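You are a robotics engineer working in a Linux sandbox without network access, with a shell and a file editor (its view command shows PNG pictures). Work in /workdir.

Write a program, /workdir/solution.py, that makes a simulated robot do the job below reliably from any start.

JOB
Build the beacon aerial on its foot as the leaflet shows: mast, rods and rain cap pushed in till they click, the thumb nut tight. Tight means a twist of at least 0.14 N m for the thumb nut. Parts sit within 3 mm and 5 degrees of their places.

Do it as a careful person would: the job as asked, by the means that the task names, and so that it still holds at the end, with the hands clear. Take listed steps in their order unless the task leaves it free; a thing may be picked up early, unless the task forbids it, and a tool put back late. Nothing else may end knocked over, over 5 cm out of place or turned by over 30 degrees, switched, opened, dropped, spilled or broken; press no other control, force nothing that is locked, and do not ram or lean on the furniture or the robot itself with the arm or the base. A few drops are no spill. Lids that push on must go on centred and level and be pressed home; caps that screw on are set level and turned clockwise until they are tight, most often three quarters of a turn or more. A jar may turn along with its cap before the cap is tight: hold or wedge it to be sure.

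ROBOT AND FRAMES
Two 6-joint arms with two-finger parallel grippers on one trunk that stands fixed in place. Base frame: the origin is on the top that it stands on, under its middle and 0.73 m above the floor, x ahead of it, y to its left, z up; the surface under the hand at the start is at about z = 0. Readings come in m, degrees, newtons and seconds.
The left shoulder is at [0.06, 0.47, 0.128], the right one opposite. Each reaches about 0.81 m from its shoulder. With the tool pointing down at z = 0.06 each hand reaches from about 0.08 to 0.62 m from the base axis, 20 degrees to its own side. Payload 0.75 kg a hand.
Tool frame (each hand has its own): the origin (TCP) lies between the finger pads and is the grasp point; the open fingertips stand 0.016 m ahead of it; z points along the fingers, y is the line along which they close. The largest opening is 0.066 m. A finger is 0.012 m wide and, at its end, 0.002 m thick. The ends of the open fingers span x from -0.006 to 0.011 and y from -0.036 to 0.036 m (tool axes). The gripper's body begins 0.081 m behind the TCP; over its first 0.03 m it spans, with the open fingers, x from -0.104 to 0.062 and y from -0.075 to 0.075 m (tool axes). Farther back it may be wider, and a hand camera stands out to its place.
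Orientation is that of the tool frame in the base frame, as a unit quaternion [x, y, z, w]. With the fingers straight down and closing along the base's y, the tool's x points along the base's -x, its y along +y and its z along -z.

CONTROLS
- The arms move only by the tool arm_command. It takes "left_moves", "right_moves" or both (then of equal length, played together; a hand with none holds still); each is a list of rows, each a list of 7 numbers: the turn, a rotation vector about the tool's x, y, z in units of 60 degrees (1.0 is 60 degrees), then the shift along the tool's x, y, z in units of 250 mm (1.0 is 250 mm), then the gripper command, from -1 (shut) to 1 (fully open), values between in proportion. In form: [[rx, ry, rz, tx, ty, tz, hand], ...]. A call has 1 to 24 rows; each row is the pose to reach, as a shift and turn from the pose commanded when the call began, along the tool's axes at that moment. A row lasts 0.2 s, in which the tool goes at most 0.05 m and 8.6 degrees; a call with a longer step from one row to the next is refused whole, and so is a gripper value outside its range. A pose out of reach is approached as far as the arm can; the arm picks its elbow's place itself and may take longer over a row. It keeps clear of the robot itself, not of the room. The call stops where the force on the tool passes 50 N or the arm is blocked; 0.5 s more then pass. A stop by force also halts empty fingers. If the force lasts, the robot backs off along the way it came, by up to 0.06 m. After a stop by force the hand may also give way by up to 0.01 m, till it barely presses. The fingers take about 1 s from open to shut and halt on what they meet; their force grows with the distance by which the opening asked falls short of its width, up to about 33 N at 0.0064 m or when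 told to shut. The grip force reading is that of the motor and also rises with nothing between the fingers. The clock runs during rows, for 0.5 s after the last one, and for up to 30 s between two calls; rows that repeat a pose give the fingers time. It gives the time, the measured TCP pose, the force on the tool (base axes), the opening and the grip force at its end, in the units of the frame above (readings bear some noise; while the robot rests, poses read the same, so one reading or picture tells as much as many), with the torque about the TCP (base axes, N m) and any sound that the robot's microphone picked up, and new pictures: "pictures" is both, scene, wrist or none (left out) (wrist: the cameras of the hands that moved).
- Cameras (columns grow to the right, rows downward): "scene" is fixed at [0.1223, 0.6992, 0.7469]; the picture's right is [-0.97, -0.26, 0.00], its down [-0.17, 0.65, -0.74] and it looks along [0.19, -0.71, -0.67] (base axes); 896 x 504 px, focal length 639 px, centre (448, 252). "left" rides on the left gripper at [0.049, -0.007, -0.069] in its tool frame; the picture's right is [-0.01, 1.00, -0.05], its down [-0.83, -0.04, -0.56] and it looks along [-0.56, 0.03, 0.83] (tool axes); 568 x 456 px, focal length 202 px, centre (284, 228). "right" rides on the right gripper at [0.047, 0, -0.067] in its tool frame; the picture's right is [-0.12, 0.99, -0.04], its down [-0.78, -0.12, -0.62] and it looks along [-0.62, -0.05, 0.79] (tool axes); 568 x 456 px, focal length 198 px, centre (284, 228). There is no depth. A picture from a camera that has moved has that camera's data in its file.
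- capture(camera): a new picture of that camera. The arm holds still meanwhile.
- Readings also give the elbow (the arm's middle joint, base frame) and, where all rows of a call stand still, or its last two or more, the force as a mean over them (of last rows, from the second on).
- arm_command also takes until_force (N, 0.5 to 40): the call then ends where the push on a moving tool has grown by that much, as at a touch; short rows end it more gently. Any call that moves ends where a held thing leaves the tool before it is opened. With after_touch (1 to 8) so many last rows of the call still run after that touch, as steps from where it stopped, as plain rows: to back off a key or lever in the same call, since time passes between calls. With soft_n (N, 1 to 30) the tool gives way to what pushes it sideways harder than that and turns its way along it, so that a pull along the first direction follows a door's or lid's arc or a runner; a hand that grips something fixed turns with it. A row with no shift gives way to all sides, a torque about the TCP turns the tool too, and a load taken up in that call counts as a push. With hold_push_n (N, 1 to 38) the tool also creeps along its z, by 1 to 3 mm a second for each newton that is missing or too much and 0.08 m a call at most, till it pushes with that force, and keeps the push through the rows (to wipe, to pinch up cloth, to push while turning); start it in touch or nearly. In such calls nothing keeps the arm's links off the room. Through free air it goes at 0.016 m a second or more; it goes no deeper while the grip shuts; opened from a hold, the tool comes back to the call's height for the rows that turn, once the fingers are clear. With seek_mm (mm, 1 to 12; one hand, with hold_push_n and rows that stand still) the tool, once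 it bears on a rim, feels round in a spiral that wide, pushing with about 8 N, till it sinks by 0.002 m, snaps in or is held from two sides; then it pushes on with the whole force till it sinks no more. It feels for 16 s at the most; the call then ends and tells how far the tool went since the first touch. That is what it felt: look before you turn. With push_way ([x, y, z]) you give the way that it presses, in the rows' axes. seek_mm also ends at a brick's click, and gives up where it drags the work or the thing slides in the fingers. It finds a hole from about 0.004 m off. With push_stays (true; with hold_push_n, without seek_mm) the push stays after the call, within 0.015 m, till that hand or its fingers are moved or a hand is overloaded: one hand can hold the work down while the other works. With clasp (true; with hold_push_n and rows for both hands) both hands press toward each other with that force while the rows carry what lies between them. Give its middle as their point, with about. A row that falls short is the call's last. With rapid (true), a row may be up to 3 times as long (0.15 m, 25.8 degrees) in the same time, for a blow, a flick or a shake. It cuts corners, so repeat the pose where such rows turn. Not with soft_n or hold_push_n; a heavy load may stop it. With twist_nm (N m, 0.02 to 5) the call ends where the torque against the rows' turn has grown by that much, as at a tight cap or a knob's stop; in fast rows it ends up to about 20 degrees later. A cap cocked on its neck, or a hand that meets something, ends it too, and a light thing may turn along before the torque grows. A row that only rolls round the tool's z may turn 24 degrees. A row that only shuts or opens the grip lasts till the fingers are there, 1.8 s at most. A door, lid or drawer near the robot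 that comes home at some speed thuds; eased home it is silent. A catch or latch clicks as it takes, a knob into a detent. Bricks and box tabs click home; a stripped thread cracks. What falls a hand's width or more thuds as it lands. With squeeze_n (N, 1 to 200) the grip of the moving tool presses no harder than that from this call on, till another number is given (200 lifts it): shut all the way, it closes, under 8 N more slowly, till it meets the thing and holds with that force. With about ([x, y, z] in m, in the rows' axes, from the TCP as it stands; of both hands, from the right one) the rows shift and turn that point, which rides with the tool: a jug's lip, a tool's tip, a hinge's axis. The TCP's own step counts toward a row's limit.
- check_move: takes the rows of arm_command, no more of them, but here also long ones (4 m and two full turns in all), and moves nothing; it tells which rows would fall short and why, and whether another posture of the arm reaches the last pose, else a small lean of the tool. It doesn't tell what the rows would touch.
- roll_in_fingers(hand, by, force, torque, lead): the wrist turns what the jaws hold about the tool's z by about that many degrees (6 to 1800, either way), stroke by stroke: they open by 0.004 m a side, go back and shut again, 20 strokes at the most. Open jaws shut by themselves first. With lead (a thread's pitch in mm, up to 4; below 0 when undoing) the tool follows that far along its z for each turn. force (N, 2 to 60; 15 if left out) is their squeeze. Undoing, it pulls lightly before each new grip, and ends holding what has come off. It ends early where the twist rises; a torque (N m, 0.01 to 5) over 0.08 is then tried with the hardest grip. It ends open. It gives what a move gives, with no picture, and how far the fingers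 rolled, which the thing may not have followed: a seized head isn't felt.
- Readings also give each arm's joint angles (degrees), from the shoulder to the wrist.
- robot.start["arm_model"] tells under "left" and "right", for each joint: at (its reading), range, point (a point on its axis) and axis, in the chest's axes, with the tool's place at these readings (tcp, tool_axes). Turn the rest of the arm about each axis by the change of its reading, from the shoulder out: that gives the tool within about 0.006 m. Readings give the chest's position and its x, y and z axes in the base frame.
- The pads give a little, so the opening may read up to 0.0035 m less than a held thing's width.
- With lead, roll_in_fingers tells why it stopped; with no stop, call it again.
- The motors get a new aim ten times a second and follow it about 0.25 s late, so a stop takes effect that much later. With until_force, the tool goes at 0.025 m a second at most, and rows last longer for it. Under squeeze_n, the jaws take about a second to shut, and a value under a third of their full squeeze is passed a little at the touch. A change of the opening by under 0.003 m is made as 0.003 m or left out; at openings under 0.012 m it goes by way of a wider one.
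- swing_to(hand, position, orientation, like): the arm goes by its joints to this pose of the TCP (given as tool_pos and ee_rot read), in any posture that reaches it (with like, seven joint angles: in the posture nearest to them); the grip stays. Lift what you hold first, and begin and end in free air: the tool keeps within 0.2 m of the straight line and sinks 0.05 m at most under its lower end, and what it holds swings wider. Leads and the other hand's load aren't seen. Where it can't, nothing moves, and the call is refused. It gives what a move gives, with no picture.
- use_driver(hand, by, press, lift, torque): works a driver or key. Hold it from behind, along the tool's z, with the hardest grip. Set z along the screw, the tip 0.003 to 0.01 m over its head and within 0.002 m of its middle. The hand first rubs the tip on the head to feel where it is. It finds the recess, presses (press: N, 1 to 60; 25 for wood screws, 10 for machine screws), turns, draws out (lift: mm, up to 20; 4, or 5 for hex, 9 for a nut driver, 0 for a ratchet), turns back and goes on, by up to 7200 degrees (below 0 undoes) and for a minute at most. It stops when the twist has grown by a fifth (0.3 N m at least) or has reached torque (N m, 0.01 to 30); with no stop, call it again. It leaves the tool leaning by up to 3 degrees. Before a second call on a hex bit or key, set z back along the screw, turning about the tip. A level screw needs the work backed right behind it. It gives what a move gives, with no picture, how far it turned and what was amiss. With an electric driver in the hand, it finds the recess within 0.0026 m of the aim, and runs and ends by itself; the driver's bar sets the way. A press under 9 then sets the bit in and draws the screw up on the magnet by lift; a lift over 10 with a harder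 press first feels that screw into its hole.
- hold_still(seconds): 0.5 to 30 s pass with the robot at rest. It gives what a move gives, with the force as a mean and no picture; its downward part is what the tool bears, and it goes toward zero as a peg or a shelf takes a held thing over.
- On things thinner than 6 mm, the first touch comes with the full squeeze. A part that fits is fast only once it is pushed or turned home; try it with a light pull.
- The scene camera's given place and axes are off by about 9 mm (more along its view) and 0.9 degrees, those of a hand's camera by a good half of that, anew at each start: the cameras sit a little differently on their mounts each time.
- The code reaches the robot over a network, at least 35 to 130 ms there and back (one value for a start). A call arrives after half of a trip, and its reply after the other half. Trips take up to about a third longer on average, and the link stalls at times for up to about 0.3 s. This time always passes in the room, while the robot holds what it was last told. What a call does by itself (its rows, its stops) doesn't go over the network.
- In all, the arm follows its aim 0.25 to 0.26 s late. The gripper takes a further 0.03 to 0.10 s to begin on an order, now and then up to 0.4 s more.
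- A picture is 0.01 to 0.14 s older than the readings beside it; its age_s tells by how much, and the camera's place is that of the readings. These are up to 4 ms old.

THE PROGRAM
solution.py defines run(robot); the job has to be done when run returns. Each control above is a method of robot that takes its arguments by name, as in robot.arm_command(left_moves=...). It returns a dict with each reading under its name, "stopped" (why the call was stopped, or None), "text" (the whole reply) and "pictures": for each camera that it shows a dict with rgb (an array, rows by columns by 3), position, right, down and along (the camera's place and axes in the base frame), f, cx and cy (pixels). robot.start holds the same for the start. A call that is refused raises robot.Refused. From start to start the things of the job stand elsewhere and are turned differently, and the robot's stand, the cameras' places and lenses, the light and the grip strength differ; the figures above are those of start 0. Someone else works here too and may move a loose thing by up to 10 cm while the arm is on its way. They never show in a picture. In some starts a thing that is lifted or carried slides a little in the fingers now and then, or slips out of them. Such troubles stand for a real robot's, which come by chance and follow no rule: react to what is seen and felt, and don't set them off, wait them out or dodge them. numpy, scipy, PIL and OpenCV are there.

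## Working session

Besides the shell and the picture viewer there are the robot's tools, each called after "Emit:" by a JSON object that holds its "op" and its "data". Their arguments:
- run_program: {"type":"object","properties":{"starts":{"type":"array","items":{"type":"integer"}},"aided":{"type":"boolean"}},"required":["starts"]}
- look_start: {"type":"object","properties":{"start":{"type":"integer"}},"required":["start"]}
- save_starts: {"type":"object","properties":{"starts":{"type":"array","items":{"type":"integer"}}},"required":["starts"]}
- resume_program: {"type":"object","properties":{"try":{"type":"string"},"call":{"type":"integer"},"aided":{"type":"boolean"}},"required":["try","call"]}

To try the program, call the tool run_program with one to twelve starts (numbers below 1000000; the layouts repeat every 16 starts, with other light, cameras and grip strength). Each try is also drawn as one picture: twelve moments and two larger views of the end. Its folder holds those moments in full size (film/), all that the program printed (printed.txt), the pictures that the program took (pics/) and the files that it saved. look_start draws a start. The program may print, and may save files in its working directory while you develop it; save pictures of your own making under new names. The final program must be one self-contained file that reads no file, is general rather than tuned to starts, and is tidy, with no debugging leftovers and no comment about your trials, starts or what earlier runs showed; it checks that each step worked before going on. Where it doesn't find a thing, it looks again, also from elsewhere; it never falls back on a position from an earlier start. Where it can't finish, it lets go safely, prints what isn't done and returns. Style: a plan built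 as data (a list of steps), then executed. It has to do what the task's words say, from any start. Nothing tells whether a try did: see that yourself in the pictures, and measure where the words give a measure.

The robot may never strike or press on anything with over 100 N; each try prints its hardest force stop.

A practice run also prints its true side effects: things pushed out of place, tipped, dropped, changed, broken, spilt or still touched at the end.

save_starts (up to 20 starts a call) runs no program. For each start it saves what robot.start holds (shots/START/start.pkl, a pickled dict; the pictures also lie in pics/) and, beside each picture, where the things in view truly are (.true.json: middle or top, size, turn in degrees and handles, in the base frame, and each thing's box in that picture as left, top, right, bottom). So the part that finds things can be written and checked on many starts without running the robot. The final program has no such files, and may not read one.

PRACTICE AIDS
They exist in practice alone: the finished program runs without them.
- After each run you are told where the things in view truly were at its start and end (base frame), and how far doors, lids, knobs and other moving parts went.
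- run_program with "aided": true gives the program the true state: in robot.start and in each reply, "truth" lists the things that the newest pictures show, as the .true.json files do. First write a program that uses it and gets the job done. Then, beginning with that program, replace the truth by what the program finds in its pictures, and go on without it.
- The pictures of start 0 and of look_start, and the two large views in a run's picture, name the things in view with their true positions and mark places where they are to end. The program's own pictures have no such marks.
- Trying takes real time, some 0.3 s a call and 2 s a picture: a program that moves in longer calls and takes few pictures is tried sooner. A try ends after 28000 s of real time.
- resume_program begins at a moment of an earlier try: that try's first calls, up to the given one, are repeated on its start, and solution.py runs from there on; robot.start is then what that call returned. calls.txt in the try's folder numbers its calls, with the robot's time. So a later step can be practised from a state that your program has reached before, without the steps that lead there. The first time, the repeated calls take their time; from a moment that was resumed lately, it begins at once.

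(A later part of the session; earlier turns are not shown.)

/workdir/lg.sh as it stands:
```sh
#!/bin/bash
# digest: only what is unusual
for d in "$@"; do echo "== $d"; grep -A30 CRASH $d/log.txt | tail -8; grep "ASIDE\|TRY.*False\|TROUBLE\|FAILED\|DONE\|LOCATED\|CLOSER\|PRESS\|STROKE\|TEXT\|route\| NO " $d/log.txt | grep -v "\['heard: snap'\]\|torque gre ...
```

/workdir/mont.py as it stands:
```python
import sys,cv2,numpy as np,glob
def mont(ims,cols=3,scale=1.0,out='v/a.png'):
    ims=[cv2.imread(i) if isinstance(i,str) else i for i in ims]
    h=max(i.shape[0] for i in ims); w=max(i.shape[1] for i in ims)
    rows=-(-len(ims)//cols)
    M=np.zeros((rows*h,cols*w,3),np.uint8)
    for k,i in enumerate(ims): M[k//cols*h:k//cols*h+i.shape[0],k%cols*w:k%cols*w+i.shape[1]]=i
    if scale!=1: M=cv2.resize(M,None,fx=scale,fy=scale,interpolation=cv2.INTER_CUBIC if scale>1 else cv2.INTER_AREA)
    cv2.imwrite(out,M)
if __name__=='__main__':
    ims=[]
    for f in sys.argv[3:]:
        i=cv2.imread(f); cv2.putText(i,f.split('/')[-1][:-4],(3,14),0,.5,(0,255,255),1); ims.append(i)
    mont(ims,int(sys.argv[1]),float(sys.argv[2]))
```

Emit:
{"op": "run_program", "data": {"starts": [21,38,76,61,47,34]}}

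```text
start 21: the program ran to its end; ended at 1592 s after 1052 calls; force stops 0; side effects: none; picture: runs/034_start21/film.png
truly, at the start (base frame, m): reflector hub middle [0.432, 0.194, 0.009], turned -63.0 degrees; feed hub middle [0.467, -0.227, 0.012], turned -68.0 degrees; aerial mast middle [0.45, -0.043, 0.076], turned -73.0 degrees; reflector rod middle [0.216, 0.399, 0.02], turned -63.0 degrees; reflector rod middle [0.234, 0.363, 0.02], turned -63.0 degrees; reflector rod middle [0.252, 0.328, 0.02], turned -63.0 degrees; reflector rod middle [0.27, 0.293, 0.02], turned -63.0 degrees; dipole rod middle [0.283, -0.228, 0.02], turned -115.0 degrees; dipole rod middle [0.266, -0.263, 0.02], turned -115.0 degrees; dipole rod middle [0.249, -0.299, 0.02], turned -115.0 degrees; dipole rod middle [0.232, -0.335, 0.02], turned -115.0 degrees; thumb nut middle [0.257, 0.159, 0.004], turned -116.0 degrees; rain cap middle [0.273, -0.039, 0.011], turned 28.0 degrees; dipole rod rack middle [0.277, -0.29, 0.008], turned -115.0 degrees; reflector rod rack middle [0.253, 0.351, 0.008], turned -63.0 degrees
truly, at the end (base frame, m): reflector hub middle [0.375, 0.04, 0.048], turned -135.0 degrees; feed hub middle [0.375, 0.04, 0.176], turned 43.0 degrees; aerial mast middle [0.374, 0.04, 0.133], turned -46.0 degrees; reflector rod middle [0.304, 0.111, 0.048], turned 45.0 degrees; reflector rod middle [0.446, 0.111, 0.048], turned -45.0 degrees; reflector rod middle [0.303, -0.031, 0.048], turned 135.0 degrees; reflector rod middle [0.446, -0.032, 0.048], turned -135.0 degrees; dipole rod middle [0.441, 0.102, 0.173], turned -47.0 degrees; dipole rod middle [0.313, 0.106, 0.173], turned 43.0 degrees; dipole rod middle [0.437, -0.027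, 0.173], turned -137.0 degrees; dipole rod middle [0.308, -0.022, 0.173], turned 133.0 degrees; rain cap middle [0.375, 0.04, 0.202], turned 147.0 degrees; reflector rod rack middle [0.252, 0.353, 0.008], turned -63.0 degrees; dipole rod rack middle [0.275, -0.293, 0.008], turned -115.0 degrees
Trouble: the right arm stopped: stopped in row 11 (right hand): the held thing left the tool; the commanded pose is now the measured one.
Trouble: the left arm stopped: stopped in row 6 (left hand): the held thing left the tool; the commanded pose is now the measured one.
Trouble: the left arm stopped: it could not reach.

start 38: the program ran to its end; ended at 1290 s after 801 calls; force stops 0; side effects: none; picture: runs/034_start38/film.png
truly, at the start (base frame, m): reflector hub middle [0.36, -0.137, 0.005], turned -26.0 degrees; feed hub middle [0.339, -0.323, 0.008], turned 107.0 degrees; aerial mast middle [0.291, -0.248, 0.07], turned 99.0 degrees; reflector rod middle [0.289, 0.258, 0.015], turned -117.0 degrees; reflector rod middle [0.272, 0.224, 0.015], turned -117.0 degrees; reflector rod middle [0.255, 0.189, 0.015], turned -117.0 degrees; reflector rod middle [0.237, 0.155, 0.015], turned -117.0 degrees; dipole rod middle [0.143, -0.225, 0.015], turned -69.0 degrees; dipole rod middle [0.156, -0.261, 0.015], turned -69.0 degrees; dipole rod middle [0.17, -0.297, 0.015], turned -69.0 degrees; dipole rod middle [0.183, -0.333, 0.015], turned -69.0 degrees; thumb nut middle [0.18, -0.047, 0.0], turned 126.0 degrees; rain cap middle [0.228, 0.036, 0.007], turned 164.0 degrees; reflector rod rack middle [0.273, 0.201, 0.004], turned -117.0 degrees; mast block middle [0.291, -0.248, 0.003], turned -90.0 degrees; dipole rod rack middle [0.182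, -0.271, 0.004], turned -69.0 degrees
truly, at the end (base frame, m): reflector hub middle [0.294, -0.033, 0.043], turned 133.0 degrees; feed hub middle [0.294, -0.033, 0.168], turned 44.0 degrees; aerial mast middle [0.294, -0.033, 0.126], turned 44.0 degrees; reflector rod middle [0.227, 0.038, 0.043], turned 43.0 degrees; reflector rod middle [0.366, 0.034, 0.043], turned -47.0 degrees; reflector rod middle [0.222, -0.1, 0.043], turned 133.0 degrees; reflector rod middle [0.361, -0.105, 0.043], turned -137.0 degrees; dipole rod middle [0.358, 0.028, 0.165], turned -46.0 degrees; dipole rod middle [0.233, 0.031, 0.165], turned 44.0 degrees; dipole rod middle [0.355, -0.097, 0.165], turned -136.0 degrees; dipole rod middle [0.23, -0.094, 0.165], turned 134.0 degrees; rain cap middle [0.294, -0.033, 0.192], turned 118.0 degrees; dipole rod rack middle [0.183, -0.274, 0.004], turned -69.0 degrees; mast block middle [0.288, -0.249, 0.003], turned -87.0 degrees; reflector rod rack middle [0.272, 0.199, 0.004], turned -117.0 degrees
Trouble: the left arm stopped: it could not reach.

start 76: the program ran to its end; ended at 803 s after 461 calls; force stops 0; side effects: none; picture: runs/034_start76/film.png
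truly, at the start (base frame, m): reflector hub middle [0.393, 0.121, 0.007], turned -147.0 degrees; feed hub middle [0.227, 0.172, 0.01], turned 63.0 degrees; aerial mast middle [0.434, -0.073, 0.075], turned 21.0 degrees; reflector rod middle [0.288, 0.363, 0.018], turned -82.0 degrees; reflector rod middle [0.294, 0.323, 0.018], turned -82.0 degrees; reflector rod middle [0.299, 0.284, 0.018], turned -82.0 degrees; reflector rod middle [0.305, 0.244, 0.018], turned -82.0 degrees; dipole rod middle [0.234, -0.2, 0.018], turned -92.0 degrees; dipole rod middle [0.232, -0.24, 0.018], turned -92.0 degrees; dipole rod middle [0.231, -0.28, 0.018], turned -92.0 degrees; dipole rod middle [0.229, -0.32, 0.018], turned -92.0 degrees; thumb nut middle [0.242, 0.054, 0.002], turned 20.0 degrees; rain cap middle [0.37, -0.145, 0.01], turned -24.0 degrees; reflector rod rack middle [0.308, 0.305, 0.007], turned -82.0 degrees; mast block middle [0.434, -0.073, 0.005], turned -68.0 degrees; dipole rod rack middle [0.253, -0.261, 0.007], turned -92.0 degrees
truly, at the end (base frame, m): reflector hub middle [0.345, -0.012, 0.047], turned 134.0 degrees; feed hub middle [0.227, 0.172, 0.01], turned 63.0 degrees; aerial mast middle [0.464, -0.456, 0.067], turned -60.0 degrees; reflector rod middle [0.288, 0.365, 0.018], turned -82.0 degrees; reflector rod middle [0.418, 0.059, 0.047], turned -46.0 degrees; reflector rod middle [0.271, -0.082, 0.047], turned 134.0 degrees; reflector rod middle [0.415, -0.085, 0.047], turned -136.0 degrees; dipole rod middle [0.234, -0.2, 0.018], turned -92.0 degrees; dipole rod middle [0.232, -0.24, 0.018], turned -92.0 degrees; dipole rod middle [0.231, -0.28, 0.018], turned -92.0 degrees; dipole rod middle [0.229, -0.32, 0.018], turned -92.0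 degrees; thumb nut middle [0.097, 0.098, 0.002], turned 141.0 degrees; rain cap middle [0.37, -0.145, 0.01], turned -24.0 degrees; reflector rod rack middle [0.307, 0.308, 0.007], turned -82.0 degrees; dipole rod rack middle [0.253, -0.261, 0.007], turned -92.0 degrees
Trouble: the reflector rod 3 has not stayed in.
Trouble: the left arm stopped: stopped in row 5 (left hand): the held thing left the tool; the commanded pose is now the measured one.
Trouble: the reflector rod 3 is nowhere to be seen.
Trouble: the reflector rod 3 is nowhere to be seen.
Trouble: the reflector rod 3 is nowhere to be seen.
Trouble: the reflector rod 3 is nowhere to be seen.

start 61: the program ran to its end; ended at 1393 s after 912 calls; force stops 0; side effects: none; picture: runs/034_start61/film.png
truly, at the start (base frame, m): reflector hub middle [0.481, -0.021, 0.004], turned -144.0 degrees; feed hub middle [0.329, 0.134, 0.007], turned -93.0 degrees; aerial mast middle [0.387, -0.147, 0.069], turned 88.0 degrees; reflector rod middle [0.342, 0.378, 0.015], turned -116.0 degrees; reflector rod middle [0.325, 0.344, 0.015], turned -116.0 degrees; reflector rod middle [0.307, 0.31, 0.015], turned -116.0 degrees; reflector rod middle [0.29, 0.276, 0.015], turned -116.0 degrees; dipole rod middle [0.15, -0.226, 0.015], turned -108.0 degrees; dipole rod middle [0.139, -0.262, 0.015], turned -108.0 degrees; dipole rod middle [0.127, -0.298, 0.015], turned -108.0 degrees; dipole rod middle [0.115, -0.334, 0.015], turned -108.0 degrees; thumb nut middle [0.115, 0.041, 0.0], turned 114.0 degrees; rain cap middle [0.396, -0.302, 0.007], turned -83.0 degrees; mast block middle [0.387, -0.147, 0.003], turned -92.0 degrees; reflector rod rack middle [0.333, 0.304, 0.004], turned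 -116.0 degrees; dipole rod rack middle [0.152, -0.286, 0.004], turned -108.0 degrees
truly, at the end (base frame, m): reflector hub middle [0.299, -0.003, 0.043], turned 133.0 degrees; feed hub middle [0.299, -0.002, 0.166], turned -45.0 degrees; aerial mast middle [0.299, -0.002, 0.125], turned 134.0 degrees; reflector rod middle [0.232, 0.068, 0.043], turned 43.0 degrees; reflector rod middle [0.37, 0.064, 0.043], turned -47.0 degrees; reflector rod middle [0.228, -0.07, 0.043], turned 133.0 degrees; reflector rod middle [0.366, -0.073, 0.043], turned -137.0 degrees; dipole rod middle [0.362, 0.059, 0.163], turned -45.0 degrees; dipole rod middle [0.237, 0.06, 0.163], turned 45.0 degrees; dipole rod middle [0.361, -0.065, 0.163], turned -135.0 degrees; dipole rod middle [0.236, -0.064, 0.163], turned 135.0 degrees; thumb nut middle [0.299, -0.002, 0.184], turned -153.0 degrees; rain cap middle [0.299, -0.002, 0.191], turned 15.0 degrees; reflector rod rack middle [0.333, 0.304, 0.004], turned -116.0 degrees; dipole rod rack middle [0.155, -0.29, 0.004], turned -108.0 degrees
Trouble: the reflector rod 1 is not home.

start 47: the program ran to its end; ended at 1281 s after 788 calls; force stops 0; side effects: none; picture: runs/034_start47/film.png
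truly, at the start (base frame, m): reflector hub middle [0.256, 0.262, 0.012], turned -163.0 degrees; feed hub middle [0.494, 0.068, 0.015], turned 57.0 degrees; aerial mast middle [0.473, -0.232, 0.075], turned 16.0 degrees; reflector rod middle [0.397, 0.245, 0.022], turned -93.0 degrees; reflector rod middle [0.395, 0.208, 0.022], turned -93.0 degrees; reflector rod middle [0.393, 0.17, 0.022], turned -93.0 degrees; reflector rod middle [0.391, 0.133, 0.022], turned -93.0 degrees; dipole rod middle [0.333, -0.176, 0.022], turned -103.0 degrees; dipole rod middle [0.324, -0.213, 0.022], turned -103.0 degrees; dipole rod middle [0.316, -0.249, 0.022], turned -103.0 degrees; dipole rod middle [0.307, -0.286, 0.022], turned -103.0 degrees; thumb nut middle [0.345, 0.063, 0.007], turned 155.0 degrees; rain cap middle [0.173, -0.039, 0.014], turned 36.0 degrees; reflector rod rack middle [0.405, 0.188, 0.011], turned -93.0 degrees; dipole rod rack middle [0.34, -0.236, 0.011], turned -103.0 degrees; mast block middle [0.473, -0.232, 0.01], turned -83.0 degrees
truly, at the end (base frame, m): reflector hub middle [0.341, -0.053, 0.049], turned 142.0 degrees; feed hub middle [0.341, -0.053, 0.17], turned 51.0 degrees; aerial mast middle [0.341, -0.053, 0.13], turned -39.0 degrees; reflector rod middle [0.266, 0.005, 0.049], turned 52.0 degrees; reflector rod middle [0.4, 0.022, 0.049], turned -38.0 degrees; reflector rod middle [0.283, -0.129, 0.049], turned 142.0 degrees; reflector rod middle [0.417, -0.112, 0.049], turned -128.0 degrees; dipole rod middle [0.395, 0.014, 0.168], turned -39.0 degrees; dipole rod middle [0.274, 0.001, 0.168], turned 51.0 degrees; dipole rod middle [0.408, -0.107, 0.168], turned -129.0 degrees; dipole rod middle [0.287, -0.12, 0.168], turned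 141.0 degrees; thumb nut middle [0.341, -0.053, 0.187], turned 115.0 degrees; rain cap middle [0.341, -0.053, 0.195], turned 87.0 degrees; dipole rod rack middle [0.338, -0.241, 0.011], turned -103.0 degrees; mast block middle [0.472, -0.233, 0.01], turned -81.0 degrees; reflector rod rack middle [0.404, 0.191, 0.011], turned -93.0 degrees

start 34: the program ran to its end; ended at 1398 s after 888 calls; force stops 0; side effects: none; picture: runs/034_start34/film.png
truly, at the start (base frame, m): reflector hub middle [0.102, 0.291, 0.004], turned 155.0 degrees; feed hub middle [0.508, 0.064, 0.007], turned -81.0 degrees; aerial mast middle [0.399, -0.071, 0.07], turned 122.0 degrees; reflector rod middle [0.406, 0.305, 0.015], turned -127.0 degrees; reflector rod middle [0.382, 0.274, 0.015], turned -127.0 degrees; reflector rod middle [0.358, 0.242, 0.015], turned -127.0 degrees; reflector rod middle [0.334, 0.211, 0.015], turned -127.0 degrees; dipole rod middle [0.308, -0.313, 0.015], turned -81.0 degrees; dipole rod middle [0.314, -0.352, 0.015], turned -81.0 degrees; dipole rod middle [0.321, -0.391, 0.015], turned -81.0 degrees; dipole rod middle [0.327, -0.43, 0.015], turned -81.0 degrees; thumb nut middle [0.095, 0.188, -0.001], turned 33.0 degrees; rain cap middle [0.27, 0.1, 0.006], turned -47.0 degrees; mast block middle [0.399, -0.071, 0.002], turned -49.0 degrees; reflector rod rack middle [0.379, 0.251, 0.003], turned -127.0 degrees; leaflet middle [0.655, 0.022, 0.124], turned -92.0 degrees
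truly, at the end (base frame, m): reflector hub middle [0.296, -0.024, 0.043], turned -48.0 degrees; feed hub middle [0.296, -0.025, 0.171], turned -46.0 degrees; aerial mast middle [0.296, -0.025, 0.128], turned 133.0 degrees; reflector rod middle [0.229, 0.051, 0.043], turned 42.0 degrees; reflector rod middle [0.371, 0.042, 0.043], turned -48.0 degrees; reflector rod middle [0.221, -0.091, 0.043], turned 132.0 degrees; reflector rod middle [0.363, -0.099, 0.043], turned -138.0 degrees; dipole rod middle [0.361, 0.038, 0.168], turned -46.0 degrees; dipole rod middle [0.234, 0.041, 0.168], turned 44.0 degrees; dipole rod middle [0.359, -0.09, 0.168], turned -136.0 degrees; dipole rod middle [0.231, -0.087, 0.168], turned 134.0 degrees; rain cap middle [0.296, -0.025, 0.196], turned 42.0 degrees; dipole rod rack middle [0.338, -0.369, 0.003], turned -80.0 degrees; reflector rod rack middle [0.379, 0.251, 0.003], turned -127.0 degrees
```

```bash
cd /workdir && N=30 ./lg.sh runs/034_start{76,21,38,61,47,34}
```

```text
== runs/034_start76
[33 78s] LOCATED reflector rod 4 90.5 [208.  313.2  20.7] 1.08 1
[33 78s] ASIDE ['mast', 'thumb nut']
[200 352s] TEXT ['heard: snap', 'stopped in row 5 (right hand): the arm was blocked']
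[274 461s] TRY reflector rod 3 (0, 0) gap 10.9 False
[289 480s] TRY reflector rod 3 (0, 0) gap 11.3 False
[312 508s] TROUBLE the reflector rod 3 has not stayed in
[326 528s] TEXT ['stopped in row 5 (left hand): the held thing left the tool']
[326 528s] TROUBLE the left arm stopped: stopped in row 5 (left hand): the held thing left the tool
[356 581s] TROUBLE the reflector rod 3 is nowhere to be seen
[362 597s]   track reflector rod 3 NO 0.24/20 [-4.  -0.4  2.2] [ 2.7  2.6 -0. ] s 0.997
[390 652s] TROUBLE the reflector rod 3 is nowhere to be seen
[396 669s]   track reflector rod 3 NO 0.19/15 [-0.5 -4.4 -0.4] [-4.9  0.7 -0. ] s 0.997
[424 723s] TROUBLE the reflector rod 3 is nowhere to be seen
[430 739s]   track reflector rod 3 NO 0.31/24 [-0.3 -2.  -0.7] [-1.8  0.3 -0. ] s 0.997
[458 793s] TROUBLE the reflector rod 3 is nowhere to be seen
[458 793s] FAILED 3
== runs/034_start21
[33 74s] LOCATED reflector rod 4 90.5 [139.7 358.7  23.8] 0.98 1
[33 74s] ASIDE ['mast', 'thumb nut', 'rain cap']
[45 122s] TEXT ['stopped in row 11 (right hand): the held thing left the tool']
[45 122s] TROUBLE the right arm stopped: stopped in row 11 (right hand): the held thing left the tool
[55 139s] LOCATED mast 0 [ 152.9 -110.8   -1.3] 0.93 1
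[146 283s] TEXT ['stopped in row 6 (left hand): the held thing left the tool']
[146 283s] TROUBLE the left arm stopped: stopped in row 6 (left hand): the held thing left the tool
[155 299s] LOCATED reflector hub 0 [430.1 199.1   2.1] 0.89 1
[274 462s] TRY reflector rod 1 (0, 0) gap 11.6 False
[378 601s] TEXT ["left hand out of reach, approached as far as the arm can: row 1 (row 1: the arm would meet the robot's body; short by 0.006 m and 1.
[378 601s] TROUBLE the left arm stopped: it could not reach
[563 846s] STROKE left -88 72 -1.7961245519400173
[946 1443s] TRY dipole rod 3 (0, 0) gap 11.1 False
[1049 1585s] ALL DONE
== runs/034_start38
[26 47s] ASIDE ['rain cap']
[184 307s] TEXT ['heard: snap', 'stopped in row 5 (left hand): the arm was blocked']
[218 357s] TRY reflector rod 3 (0, 0) gap 10.8 False
[233 376s] TRY reflector rod 3 (0, 0) gap 11.6 False
[442 664s] STROKE right -256 16 -0.8399366564349267
[582 971s] TEXT ['left hand out of reach, approached as far as the arm can: row 6 (row 6: joint 5 at its end (1 is at the shoulder); short by 0.005 m 
[582 971s] TROUBLE the left arm stopped: it could not reach
[631 1038s] TEXT ['stopped in row 5 (left hand): the arm was blocked']
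[632 1040s] TEXT ['heard: snap', 'stopped in row 8 (left hand): the arm was blocked']
[797 1282s] ALL DONE
== runs/034_start61
[26 46s] ASIDE []
[150 246s] TRY reflector rod 1 (0, 0) gap -10.9 False
[154 251s] PRESS reflector rod 1 left
[188 302s] TROUBLE the reflector rod 1 is not home
[190 306s] PRESS reflector rod 1 left
[251 387s] TRY reflector rod 2 (0, 0) gap -8.3 False
[255 392s] PRESS reflector rod 2 right
[359 541s] TRY reflector rod 4 (0, 0) gap -6.8 False
[363 546s] PRESS reflector rod 4 left
[527 763s] STROKE right -128 120 -1.5511160200051481
[836 1289s] TRY dipole rod 4 (0, 0) gap -6.3 False
[840 1294s] PRESS dipole rod 4 right
[909 1385s] ALL DONE
== runs/034_start47
[26 48s] ASIDE ['dipole rod 1']
[191 325s] TEXT ['stopped in row 5 (left hand): the arm was blocked']
[192 327s] TEXT ['heard: snap', 'stopped in row 8 (left hand): the arm was blocked']
[229 381s] TRY reflector rod 3 (0, 0) gap 10.1 False
[250 407s] TEXT ['heard: snap', 'stopped in row 5 (left hand): the arm was blocked']
[463 721s] STROKE right -8 264 -0.9119919879248956
[602 1010s] TEXT ['heard: snap', 'stopped in row 5 (left hand): the arm was blocked']
[635 1062s] TRY dipole rod 2 (0, 0) gap 10.1 False
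[686 1134s] TRY dipole rod 3 (0, 0) gap 9.7 False
[785 1274s] ALL DONE
== runs/034_start34
[33 87s] LOCATED reflector hub 0 [110.3 288.3   3.1] 0.65 1
[33 87s] ASIDE []
[213 374s] TRY reflector rod 3 (0, 0) gap 11.0 False
[230 394s] TRY reflector rod 3 (0, 0) gap 9.8 False
[246 412s] TRY reflector rod 3 (0, 0) gap 11.5 False
[348 557s]   track feed hub NO 0.06/19 [ 0.4 -0.3  3.1] [ 0.8 -3.2 -3.2] s 0.976
[373 602s] LOCATED feed hub 0 [466.1 144.1   2.5] 0.86 3
[427 682s]   track mast NO 0.00/0 [0. 0. 0.] [0. 0. 0.] s 0.977
[495 783s] STROKE right -136 136 -1.1451651629689388
[733 1179s] TRY dipole rod 2 (0, 0) gap 11.2 False
[745 1193s] TRY dipole rod 2 (0, 0) gap 11.7 False
[884 1389s] ALL DONE
```

```bash
cd /workdir && awk -F'[][ ]' '$2>=255 && $2<=330' runs/034_start76/log.txt | cut -c1-140 | grep -v "inch"
```

```text
[256 438s]   track reflector rod 3 ok 0.84/137 [0.4 0.  0.1] [ 0.  -0.2  0. ] s 0.996
[256 438s]   track reflector hub ok 0.91/90 [-0.7 -0.4  0. ] [-0.1  0.1 -0.1] s 0.996
[259 442s]   track reflector rod 3 ok 0.81/134 [ 0.  0. -0.] [ 0. -0.  0.] s 0.996
[259 442s]   track reflector hub ok 0.94/89 [-0.  -0.2 -0.2] [ 0.2 -0.1  0.1] s 0.997
[262 446s]   track reflector rod 3 ok 0.78/128 [ 0.1 -0.   0. ] [-0. -0. -0.] s 0.997
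[262 446s]   track reflector hub ok 0.95/104 [-0.3  0.2  0.2] [0.1 0.  0. ] s 0.997
[269 454s] push gap 11.9 lat [-0.   0.   2.7] rot [-0.1 -0.1 -0.3] F 0.2 of 0 [ 0.8 -1.  -0.5]
[270 456s] push gap 11.0 lat [ 0.  -0.   3.1] rot [-0.1 -0.1 -0.3] F 3.4 of 3 [ 0.3 -5.  -1.6]
[271 457s] push gap 11.0 lat [ 0.  -0.   3.1] rot [-0.1 -0.1 -0.3] F 4.1 of 2 [-0.2 -5.5 -0.5]
[272 458s] push gap 10.9 lat [-0.1  0.1  3.2] rot [-0.1 -0.1 -0.2] F 7.2 of 5 [-3.6 -6.6 -1.3]
[273 460s] push gap 10.9 lat [ 0.3 -0.3  2.4] rot [-0.3 -0.2 -0.3] F 10.5 of 8 [  0.5 -15.2   2.1]
[274 461s] TRY reflector rod 3 (0, 0) gap 10.9 False
[277 464s]   track reflector rod 3 ok 0.79/134 [ 0. -0.  0.] [-0.   0.1 -0. ] s 0.997
[277 464s]   track reflector hub ok 0.98/106 [-0.3 -0.   0.1] [-0.   0.1  0.4] s 0.997
[278 465s]   track reflector rod 3 ok 0.78/131 [-0. -0. -0.] [-0.  0. -0.] s 0.997
[278 465s]   track reflector hub ok 0.96/104 [-0.1 -0.1  0.2] [-0.   0.1  0. ] s 0.997
[284 473s] push gap 11.4 lat [-0.1  0.1 -2.5] rot [ 0.   0.  -0.2] F -0.8 of 0 [-2.7  3.8 -1.6]
[285 474s] push gap 11.4 lat [-0.3  0.3 -2.4] rot [-0.   0.1 -0.2] F 0.6 of 0 [-3.2  2.2 -1.4]
[286 475s] push gap 11.3 lat [-1.   0.9 -2.2] rot [ 0.   0.3 -0.4] F 2.7 of 3 [-4.7  0.8 -0.3]
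[287 476s] push gap 11.4 lat [-0.9  0.9 -2.5] rot [-0.1  0.1 -0.2] F 7.7 of 6 [-8.  -3.  -1.8]
[288 478s] push gap 11.3 lat [-1.4  1.3 -2.5] rot [-0.2  0.5 -0.2] F 11.0 of 9 [-7.5 -8.  -1.4]
[289 480s] TRY reflector rod 3 (0, 0) gap 11.3 False
[292 483s]   track reflector rod 3 ok 0.77/136 [-0.2  0.   0.1] [ 0.1  0.5 -0. ] s 0.997
[292 483s]   track reflector hub ok 0.92/102 [-0.1  0.3 -0.2] [ 0.1  0.  -0.1] s 0.997
[293 484s]   track reflector rod 3 ok 0.75/133 [-0.2 -0.   0. ] [-0.   0.1  0. ] s 0.997
[293 484s]   track reflector hub ok 0.95/104 [-0.   0.1 -0.1] [ 0.1 -0.  -0. ] s 0.997
[299 491s] push gap 10.7 lat [-0.4  0.4 -0.4] rot [0.2 0.2 0.3] F -0.2 of 0 [ 0.1  0.2 -0.1]
[300 492s] push gap 10.1 lat [-0.3  0.3 -0.4] rot [0.2 0.2 0.3] F 0.1 of 0 [ 2.4 -2.5  0.6]
[301 493s] push gap 10.1 lat [-0.4  0.4 -0.4] rot [0.3 0.3 0.3] F 0.5 of 0 [-0.1 -0.6 -0.7]
[302 494s] push gap 1.1 lat [-0.1  0.1 -0.9] rot [0.5 0.  0.5] F 2.0 of 3 [-2.3 -0.5  0.8]
[303 496s] push gap 1.4 lat [-0.4  0.4 -1.4] rot [0.2 0.  0.2] F 0.6 of 0 [ 1.5 -2.3  1.4]
[304 497s] push gap 1.1 lat [-0.8  0.8 -0.8] rot [0.3 0.2 0.4] F 4.2 of 3 [-0.1 -5.8  2.6]
[305 498s] push gap 0.9 lat [-1.   1.  -0.7] rot [0.3 0.2 0.5] F 8.1 of 6 [-4.9 -6.6  0.8]
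[306 500s] push gap 0.7 lat [-0.8  0.8 -0.6] rot [0.2 0.1 0.3] F 10.5 of 9 [ -3.5 -11.3   1.5]
[307 502s] TEXT ['heard: snap']
[307 502s] push gap -0.3 lat [-0.6  0.5 -0.4] rot [0.2 0.2 0.2] F 10.4 of 12 [-6.2 -8.5  1.6]
[308 503s] TRY reflector rod 3 (0, 0) gap -0.3 True
[309 504s]   track reflector rod 3 ok 0.76/80 [-0.3 -0.   0. ] [-0.1 -0.1  0. ] s 0.997
[309 504s]   track reflector hub ok 0.89/143 [-0.1 -0.5  0.3] [ 0.1  0.3 -0.3] s 0.997
[309 504s] SEATED reflector rod 3 [-0.   0.  -0.1] [ 0. -0.  0.]
[312 508s]   track reflector rod 3 ok 0.76/71 [-6.  -0.3 -2.6] [-0.9 17.6 -0. ] s 0.997
[312 508s]   track reflector hub ok 0.92/88 [-0.4 -0.1  0.3] [0.  0.1 0.1] s 0.997
[312 508s] RESULT reflector rod 3 [-3.4 -0.2 -2.5] [-0.8 17.2 -0. ]
[312 508s] TROUBLE the reflector rod 3 has not stayed in
[312 508s] CHECKPOINT 512
[314 512s] PLAN reflector rod 3 left -0.8 None
[316 514s]   track reflector rod 3 ok 0.71/73 [-2.5 -0.5  2.7] [-0.1 -0.2 -0. ] s 0.997
[318 517s]   track reflector rod 3 ok 0.78/93 [-4.  -0.3 -1.1] [ 0.1 -4.4  0. ] s 0.997
[320 520s]   track reflector rod 3 ok 0.72/105 [-1.7 -0.1 -0.6] [-0.2  0.6  0. ] s 0.997
[324 525s] grip reflector rod 3 11.6 of 12.8
[326 528s] TEXT ['stopped in row 5 (left hand): the held thing left the tool; the commanded pose is now the measured one']
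[326 528s] TROUBLE the left arm stopped: stopped in row 5 (left hand): the held thing left the tool; the commanded pose is now the measured 
[326 528s] CHECKPOINT 526
```

```bash
cd /workdir && rm -f v/a.png; python3 mont.py 2 0.7 runs/034_start76/o0309.jpg runs/034_start76/o0312.jpg runs/034_start76/o0316.jpg runs/034_start76/o0320.jpg
```

```text
(no output)
```

View /workdir/v/a.png

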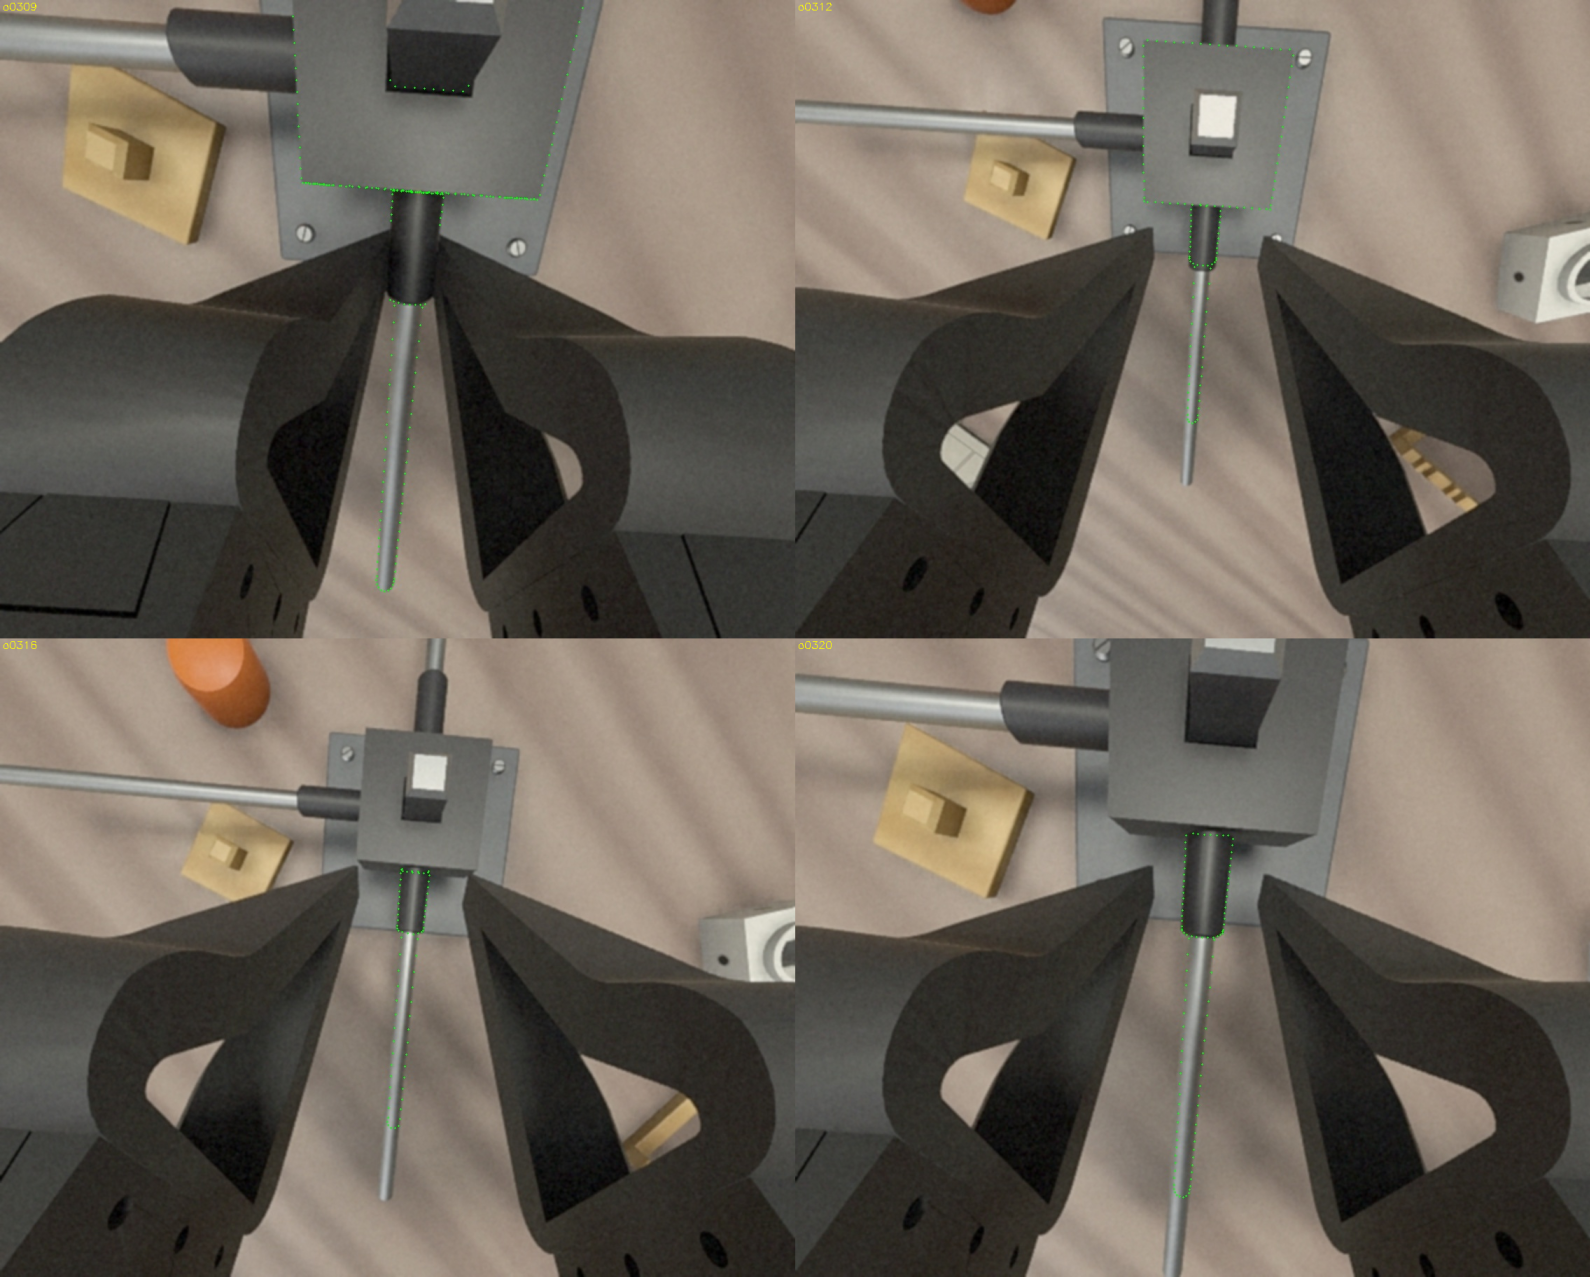

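```bash
cd /workdir && cat > rng.sh <<'E'
#!/bin/bash
awk -F'[][ ]' -v a=$2 -v b=$3 '$2>=a && $2<=b' $1/log.txt | sed 's/; the commanded pose is now the measured one//' | cut -c1-${W:-150} | grep -v "${X:-inch}"
E
chmod +x rng.sh; W=300 ./rng.sh runs/034_start21 366 386; echo; W=300 ./rng.sh runs/034_start38 574 590; echo; ./rng.sh runs/034_start34 424 430
```

```text
[366 584s] TRY reflector rod 3 (0, 0) gap 0.0 True
[367 585s]   track reflector rod 3 ok 0.81/77 [0.2 0.  0.1] [-0.  -1.1  0. ] s 0.988
[367 585s]   track reflector hub ok 0.84/94 [-0.  -0.5  0.1] [-0.6 -0.4  0.5] s 0.988
[367 585s] SEATED reflector rod 3 [-0.4  0.  -0.1] [ 0.3 -1.  -0. ]
[370 589s]   track reflector rod 3 ok 0.68/62 [ 0.6  0.3 -1.2] [-0.5  4.1  0. ] s 0.988
[370 589s]   track reflector hub ok 0.83/84 [-0.1  0.2 -0.3] [-0.4  0.4  0.2] s 0.988
[370 589s] RESULT reflector rod 3 [ 0.6  0.  -0.2] [-0.3  3.8  0. ]
[370 589s] CHECKPOINT 4
[370 589s] PLAN reflector rod 4 left -1.7 None
[372 594s]   track reflector rod 4 ok 0.68/84 [-0.5  0.1 -0.1] [-0.9 -2.   0. ] s 0.988
[374 597s]   track reflector rod 4 ok 0.66/103 [ 0.  -0.4  0.1] [-0.5 -0.1  0. ] s 0.988
[377 600s]   track reflector rod 4 ok 0.77/144 [-0.2 -0.3 -0. ] [-0.2 -1.3  0. ] s 0.988
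[378 601s] TEXT ["left hand out of reach, approached as far as the arm can: row 1 (row 1: the arm would meet the robot's body; short by 0.006 m and 1.0 degrees)"]
[378 601s] TROUBLE the left arm stopped: it could not reach
[378 601s] CHECKPOINT 578
[380 604s] PLAN reflector rod 4 left -2.4 None
[383 616s]   track reflector rod 4 ok 0.75/57 [0.1 0.5 1.1] [-0.1 -1.1  0. ] s 0.988
[385 619s]   track reflector rod 4 ok 0.80/65 [ 0.  -0.1  1.4] [ 0.4 -2.9  0. ] s 0.988

[575 960s]   track dipole rod 1 ok 0.77/91 [ 1.3  0.1 -0.3] [ 0.   0.5 -0. ] s 0.960
[577 962s]   track dipole rod 1 ok 0.71/100 [ 0.5 -0.3  0.3] [-0.1  0.2 -0. ] s 0.960
[579 966s] grip dipole rod 1 11.1 of 12.3
[581 968s]   track dipole rod 1 ok 0.82/106 [ 1.8 -2.6 -0.4] [-0.  -0.5 -0. ] s 0.960
[582 971s] TEXT ['left hand out of reach, approached as far as the arm can: row 6 (row 6: joint 5 at its end (1 is at the shoulder); short by 0.005 m and 0.0 degrees)']
[582 971s] TROUBLE the left arm stopped: it could not reach
[582 971s] CHECKPOINT 782
[586 978s]   track dipole rod 1 ok 0.83/107 [-0.3  0.   0.1] [ 0.2  0.1 -0. ] s 0.960
[590 983s] push gap 0.7 lat [-0.2 -0.2  0. ] rot [-0.3  0.   0.1] F -0.2 of 0 [ 1.6 -2.   0.2]

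[424 678s]   track feed hub ok 0.90/346 [-0.  0.  0.] [0. 0. 0.] s 0.977
[424 678s]   track mast ok 0.84/104 [-0.8  0.8  0.6] [ 0.1  0.5 -0.2] s 0.977
[424 678s] SEATED feed hub [ 0.1 -0.5  0.1] [-0.3 -0.1  0.6]
[427 682s]   track feed hub ok 0.84/266 [ 0.2 -0.2  0.2] [0.3 0.1 0.6] s 0.977
[427 682s]   track mast NO 0.00/0 [0. 0. 0.] [0. 0. 0.] s 0.977
[427 682s] RESULT feed hub [ 0.1 -0.2  0.2] [0.3 0.2 0.5]
[427 682s] CHECKPOINT 7
[427 682s] PLAN thumb nut left -2.0 [125. -50.   0.]
[429 690s]   track thumb nut ok 0.81/54 [ 1.1 -0.9 -6.5] [-1.1 -2.5  0. ] s 0.977
```

```bash
cd /workdir && W=110 ./rng.sh runs/034_start61 128 215
```

```text
[130 221s]   track reflector rod 1 ok 0.86/129 [ 0.2 -0.   0. ] [-0.  -0.1 -0. ] s 0.952
[130 221s]   track reflector hub ok 0.87/103 [ 0.1  0.4 -0.3] [-0.   0.4  0.1] s 0.952
[132 223s]   track reflector rod 1 ok 0.87/131 [0.2 0.  0. ] [ 0.  -0.1  0. ] s 0.952
[132 223s]   track reflector hub ok 0.81/114 [-0. -0.  0.] [-0.   0.1  0.1] s 0.952
[140 233s] push gap 10.0 lat [-0.9 -0.9 -0.9] rot [-0.4  0.2 -0.1] F 1.6 of 0 [-1.1  1.1  1.7]
[141 234s] push gap 0.8 lat [ 0.2  0.2 -1.8] rot [-0.6  0.3 -0.7] F 0.5 of 3 [-6.4 -5.4  1.1]
[142 235s] push gap 0.8 lat [-0.  -0.  -3.5] rot [-0.4  0.4  0.1] F 1.5 of 0 [2.2 4.2 1.8]
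[143 236s] push gap 0.7 lat [-0.4 -0.4 -3.6] rot [-0.4  0.4 -0.1] F 4.2 of 3 [-5.   1.  -0.7]
[144 237s] push gap 0.3 lat [-0.5 -0.5 -3.7] rot [-0.4  0.4 -0.1] F 8.4 of 6 [-7.7  4.3  0.5]
[145 238s] push gap 0.2 lat [-0.6 -0.6 -3.8] rot [-0.4  0.4 -0.1] F 11.2 of 9 [-8.6  7.3 -0.2]
[146 240s] push gap 0.1 lat [-0.6 -0.6 -3.7] rot [-0.4  0.7 -0.2] F 12.8 of 12 [-11.7   6.5  -2.9]
[147 242s] push gap -5.6 lat [ 0.  -0.  -4.6] rot [-0.4  0.8 -0.2] F 11.8 of 15 [-4.3 12.3  3.9]
[148 243s] push gap -5.7 lat [-0.4 -0.5 -5.9] rot [-0.2  0.8  0.1] F 13.3 of 12 [-10.    8.9  -0.2]
[149 245s] push gap -10.9 lat [-0.3 -0.3 -5.9] rot [-0.5  1.  -0.2] F 14.0 of 15 [-5.5 14.2  2.4]
[150 246s] TRY reflector rod 1 (0, 0) gap -10.9 False
[151 247s]   track reflector rod 1 ok 0.77/61 [0.3 0.2 0.1] [ 0.1 -1.2  0. ] s 0.952
[151 247s]   track reflector hub ok 0.90/117 [0.5 0.5 5.9] [-0.1  0.2  0.2] s 0.952
[151 247s] SEATED reflector rod 1 [ 0.3 -0.1 -9.9] [-0.4 -1.5 -0. ]
[154 251s]   track reflector rod 1 ok 0.74/45 [ 0.2  0.7 -0.2] [-2.2  2.5  0. ] s 0.952
[154 251s]   track reflector hub ok 0.86/75 [-0.  -0.6 -3. ] [-0.  -0.3  2.1] s 0.951
[154 251s] RESULT reflector rod 1 [-0.1 -0.   0.5] [-0.6  2.3 -0. ]
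[154 251s] PRESS reflector rod 1 left
[159 266s]   track reflector hub ok 0.87/103 [0.1 0.9 0.3] [-0.  -0.5  0.9] s 0.951
[159 266s]   track reflector rod 1 ok 0.89/85 [ 0.6 -0.2  1.5] [-0.1 -0.8 -0. ] s 0.951
[161 269s]   track reflector hub ok 0.81/93 [-0.1  0.1 -0.2] [-0.1 -0.1 -0. ] s 0.951
[161 269s]   track reflector rod 1 ok 0.94/117 [ 0.7 -0.3  0.7] [-0.1 -0.5 -0. ] s 0.951
[165 273s]   track reflector hub ok 0.95/142 [ 0.  -0.1 -0.4] [-0.1 -0.3  0. ] s 0.951
[165 273s]   track reflector rod 1 ok 0.97/150 [ 0.3 -0.1  0.4] [ 0. -0. -0.] s 0.951
[173 283s] push gap 5.1 lat [ 0.4  0.4 -0.4] rot [-0.1  0.2  0.1] F 9.7 of 0 [-5.6  8.1 -6.1]
[174 284s] push gap 5.2 lat [ 0.8  0.8 -0. ] rot [-0.   0.3  0.4] F 10.0 of 3 [-6.   8.1 -4.9]
[175 285s] push gap 4.9 lat [1.  1.  0.4] rot [-0.2  0.3  0.5] F 6.7 of 6 [-5.   4.5 -0.4]
[176 286s] push gap 4.9 lat [1.1 1.1 0.6] rot [-0.1  0.2  0.5] F 15.9 of 9 [-11.   11.4  -5.5]
[177 287s] push gap 4.9 lat [1.1 1.1 0.6] rot [-0.2  0.2  0.5] F 12.7 of 12 [-10.5   7.4  -0.2]
[178 288s] push gap 4.9 lat [1.1 1.1 0.7] rot [-0.2  0.2  0.5] F 21.6 of 15 [-15.3  15.2  -5.4]
[179 289s] push gap 4.8 lat [1.1 1.2 0.9] rot [-0.2  0.2  0.5] F 25.2 of 18 [-18.1  17.4  -7.9]
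[180 290s] push gap 4.8 lat [1.2 1.3 0.9] rot [-0.2  0.3  0.5] F 25.3 of 21 [-18.3  17.4  -4.7]
[181 292s] push gap 4.6 lat [1.3 1.4 0.8] rot [-0.   0.3  0.6] F 26.9 of 24 [-20.3  17.6  -4.5]
[182 293s] push gap 4.6 lat [1.3 1.4 0.8] rot [-0.   0.4  0.7] F 28.6 of 27 [-20.4  20.   -6. ]
[183 295s] push gap 4.4 lat [1.3 1.4 0.7] rot [0.  0.4 0.6] F 27.8 of 30 [-20.5  18.7  -3.5]
[184 296s] push gap 4.4 lat [1.4 1.5 0.6] rot [-0.   0.4  0.7] F 21.4 of 33 [-18.   12.2  -0.5]
[188 302s]   track reflector rod 1 ok 0.82/81 [ 0.4 -1.1  0.6] [ 2.2  1.7 -0. ] s 0.951
[188 302s]   track reflector hub ok 0.87/107 [-0.2  0.4  0.3] [-0.   0.  -2.5] s 0.951
[188 302s] RESULT reflector rod 1 [ 0.2 -0.2  1.7] [-0.3  1.8 -0. ]
[188 302s] TROUBLE the reflector rod 1 is not home
[188 302s] CHECKPOINT 388
[190 306s] PRESS reflector rod 1 left
[192 308s]   track reflector hub ok 0.89/86 [-0.1  0.1 -0. ] [ 0.2 -0.3 -0.1] s 0.951
[192 308s]   track reflector rod 1 ok 0.75/75 [-0.4  0.2  0.7] [0.2 3.1 0. ] s 0.951
[196 313s]   track reflector hub ok 0.94/105 [-0.1  0.2  0.1] [-0.2  0.3 -0. ] s 0.951
[196 313s]   track reflector rod 1 ok 0.82/102 [-0.1  0.  -0.6] [-0.1 -0.8 -0. ] s 0.951
[200 318s]   track reflector hub ok 0.95/139 [-0.4  0.3 -0.2] [-0.   0.1 -0.1] s 0.951
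[200 318s]   track reflector rod 1 ok 0.91/142 [-0.7 -0.1 -0.5] [ 0.  -0.2 -0. ] s 0.951
[204 323s] push gap 4.8 lat [-0.1 -0.1  0.1] rot [0.2 0.2 0. ] F 7.9 of 0 [-3.7  7.4 -2.5]
[205 324s] push gap 4.4 lat [-0.4 -0.4  0.2] rot [ 0.6  0.1 -0. ] F 4.1 of 3 [-3.   2.8 -0.4]
[206 325s] push gap 4.3 lat [-0.4 -0.4  0.3] rot [ 0.6  0.1 -0. ] F 8.5 of 6 [-6.2  5.8 -0.7]
[207 326s] TEXT ['heard: snap']
[207 326s] push gap 3.3 lat [-0.4 -0.4 -0.3] rot [ 0.3  0.  -0.2] F 9.3 of 9 [-6.5  6.6 -0.7]
[211 331s]   track reflector rod 1 ok 0.85/89 [-0.6  0.4  0.9] [-0.   6.8  0. ] s 0.951
[211 331s]   track reflector hub ok 0.91/95 [0.2 0.  0.2] [ 0.2 -0.   0.1] s 0.951
[211 331s] RESULT reflector rod 1 [0.2 0.2 2. ] [ 0.1  6.1 -0. ]
[211 331s] CHECKPOINT 2
[211 331s] PLAN reflector rod 2 left -0.7 None
[213 336s]   track reflector rod 2 ok 0.67/82 [-0.7 -0.5  0.7] [-0.6  2.4 -0. ] s 0.951
[215 339s]   track reflector rod 2 ok 0.68/113 [-1.1 -0.2 -0.3] [-0.2 -0.7 -0. ] s 0.951
```

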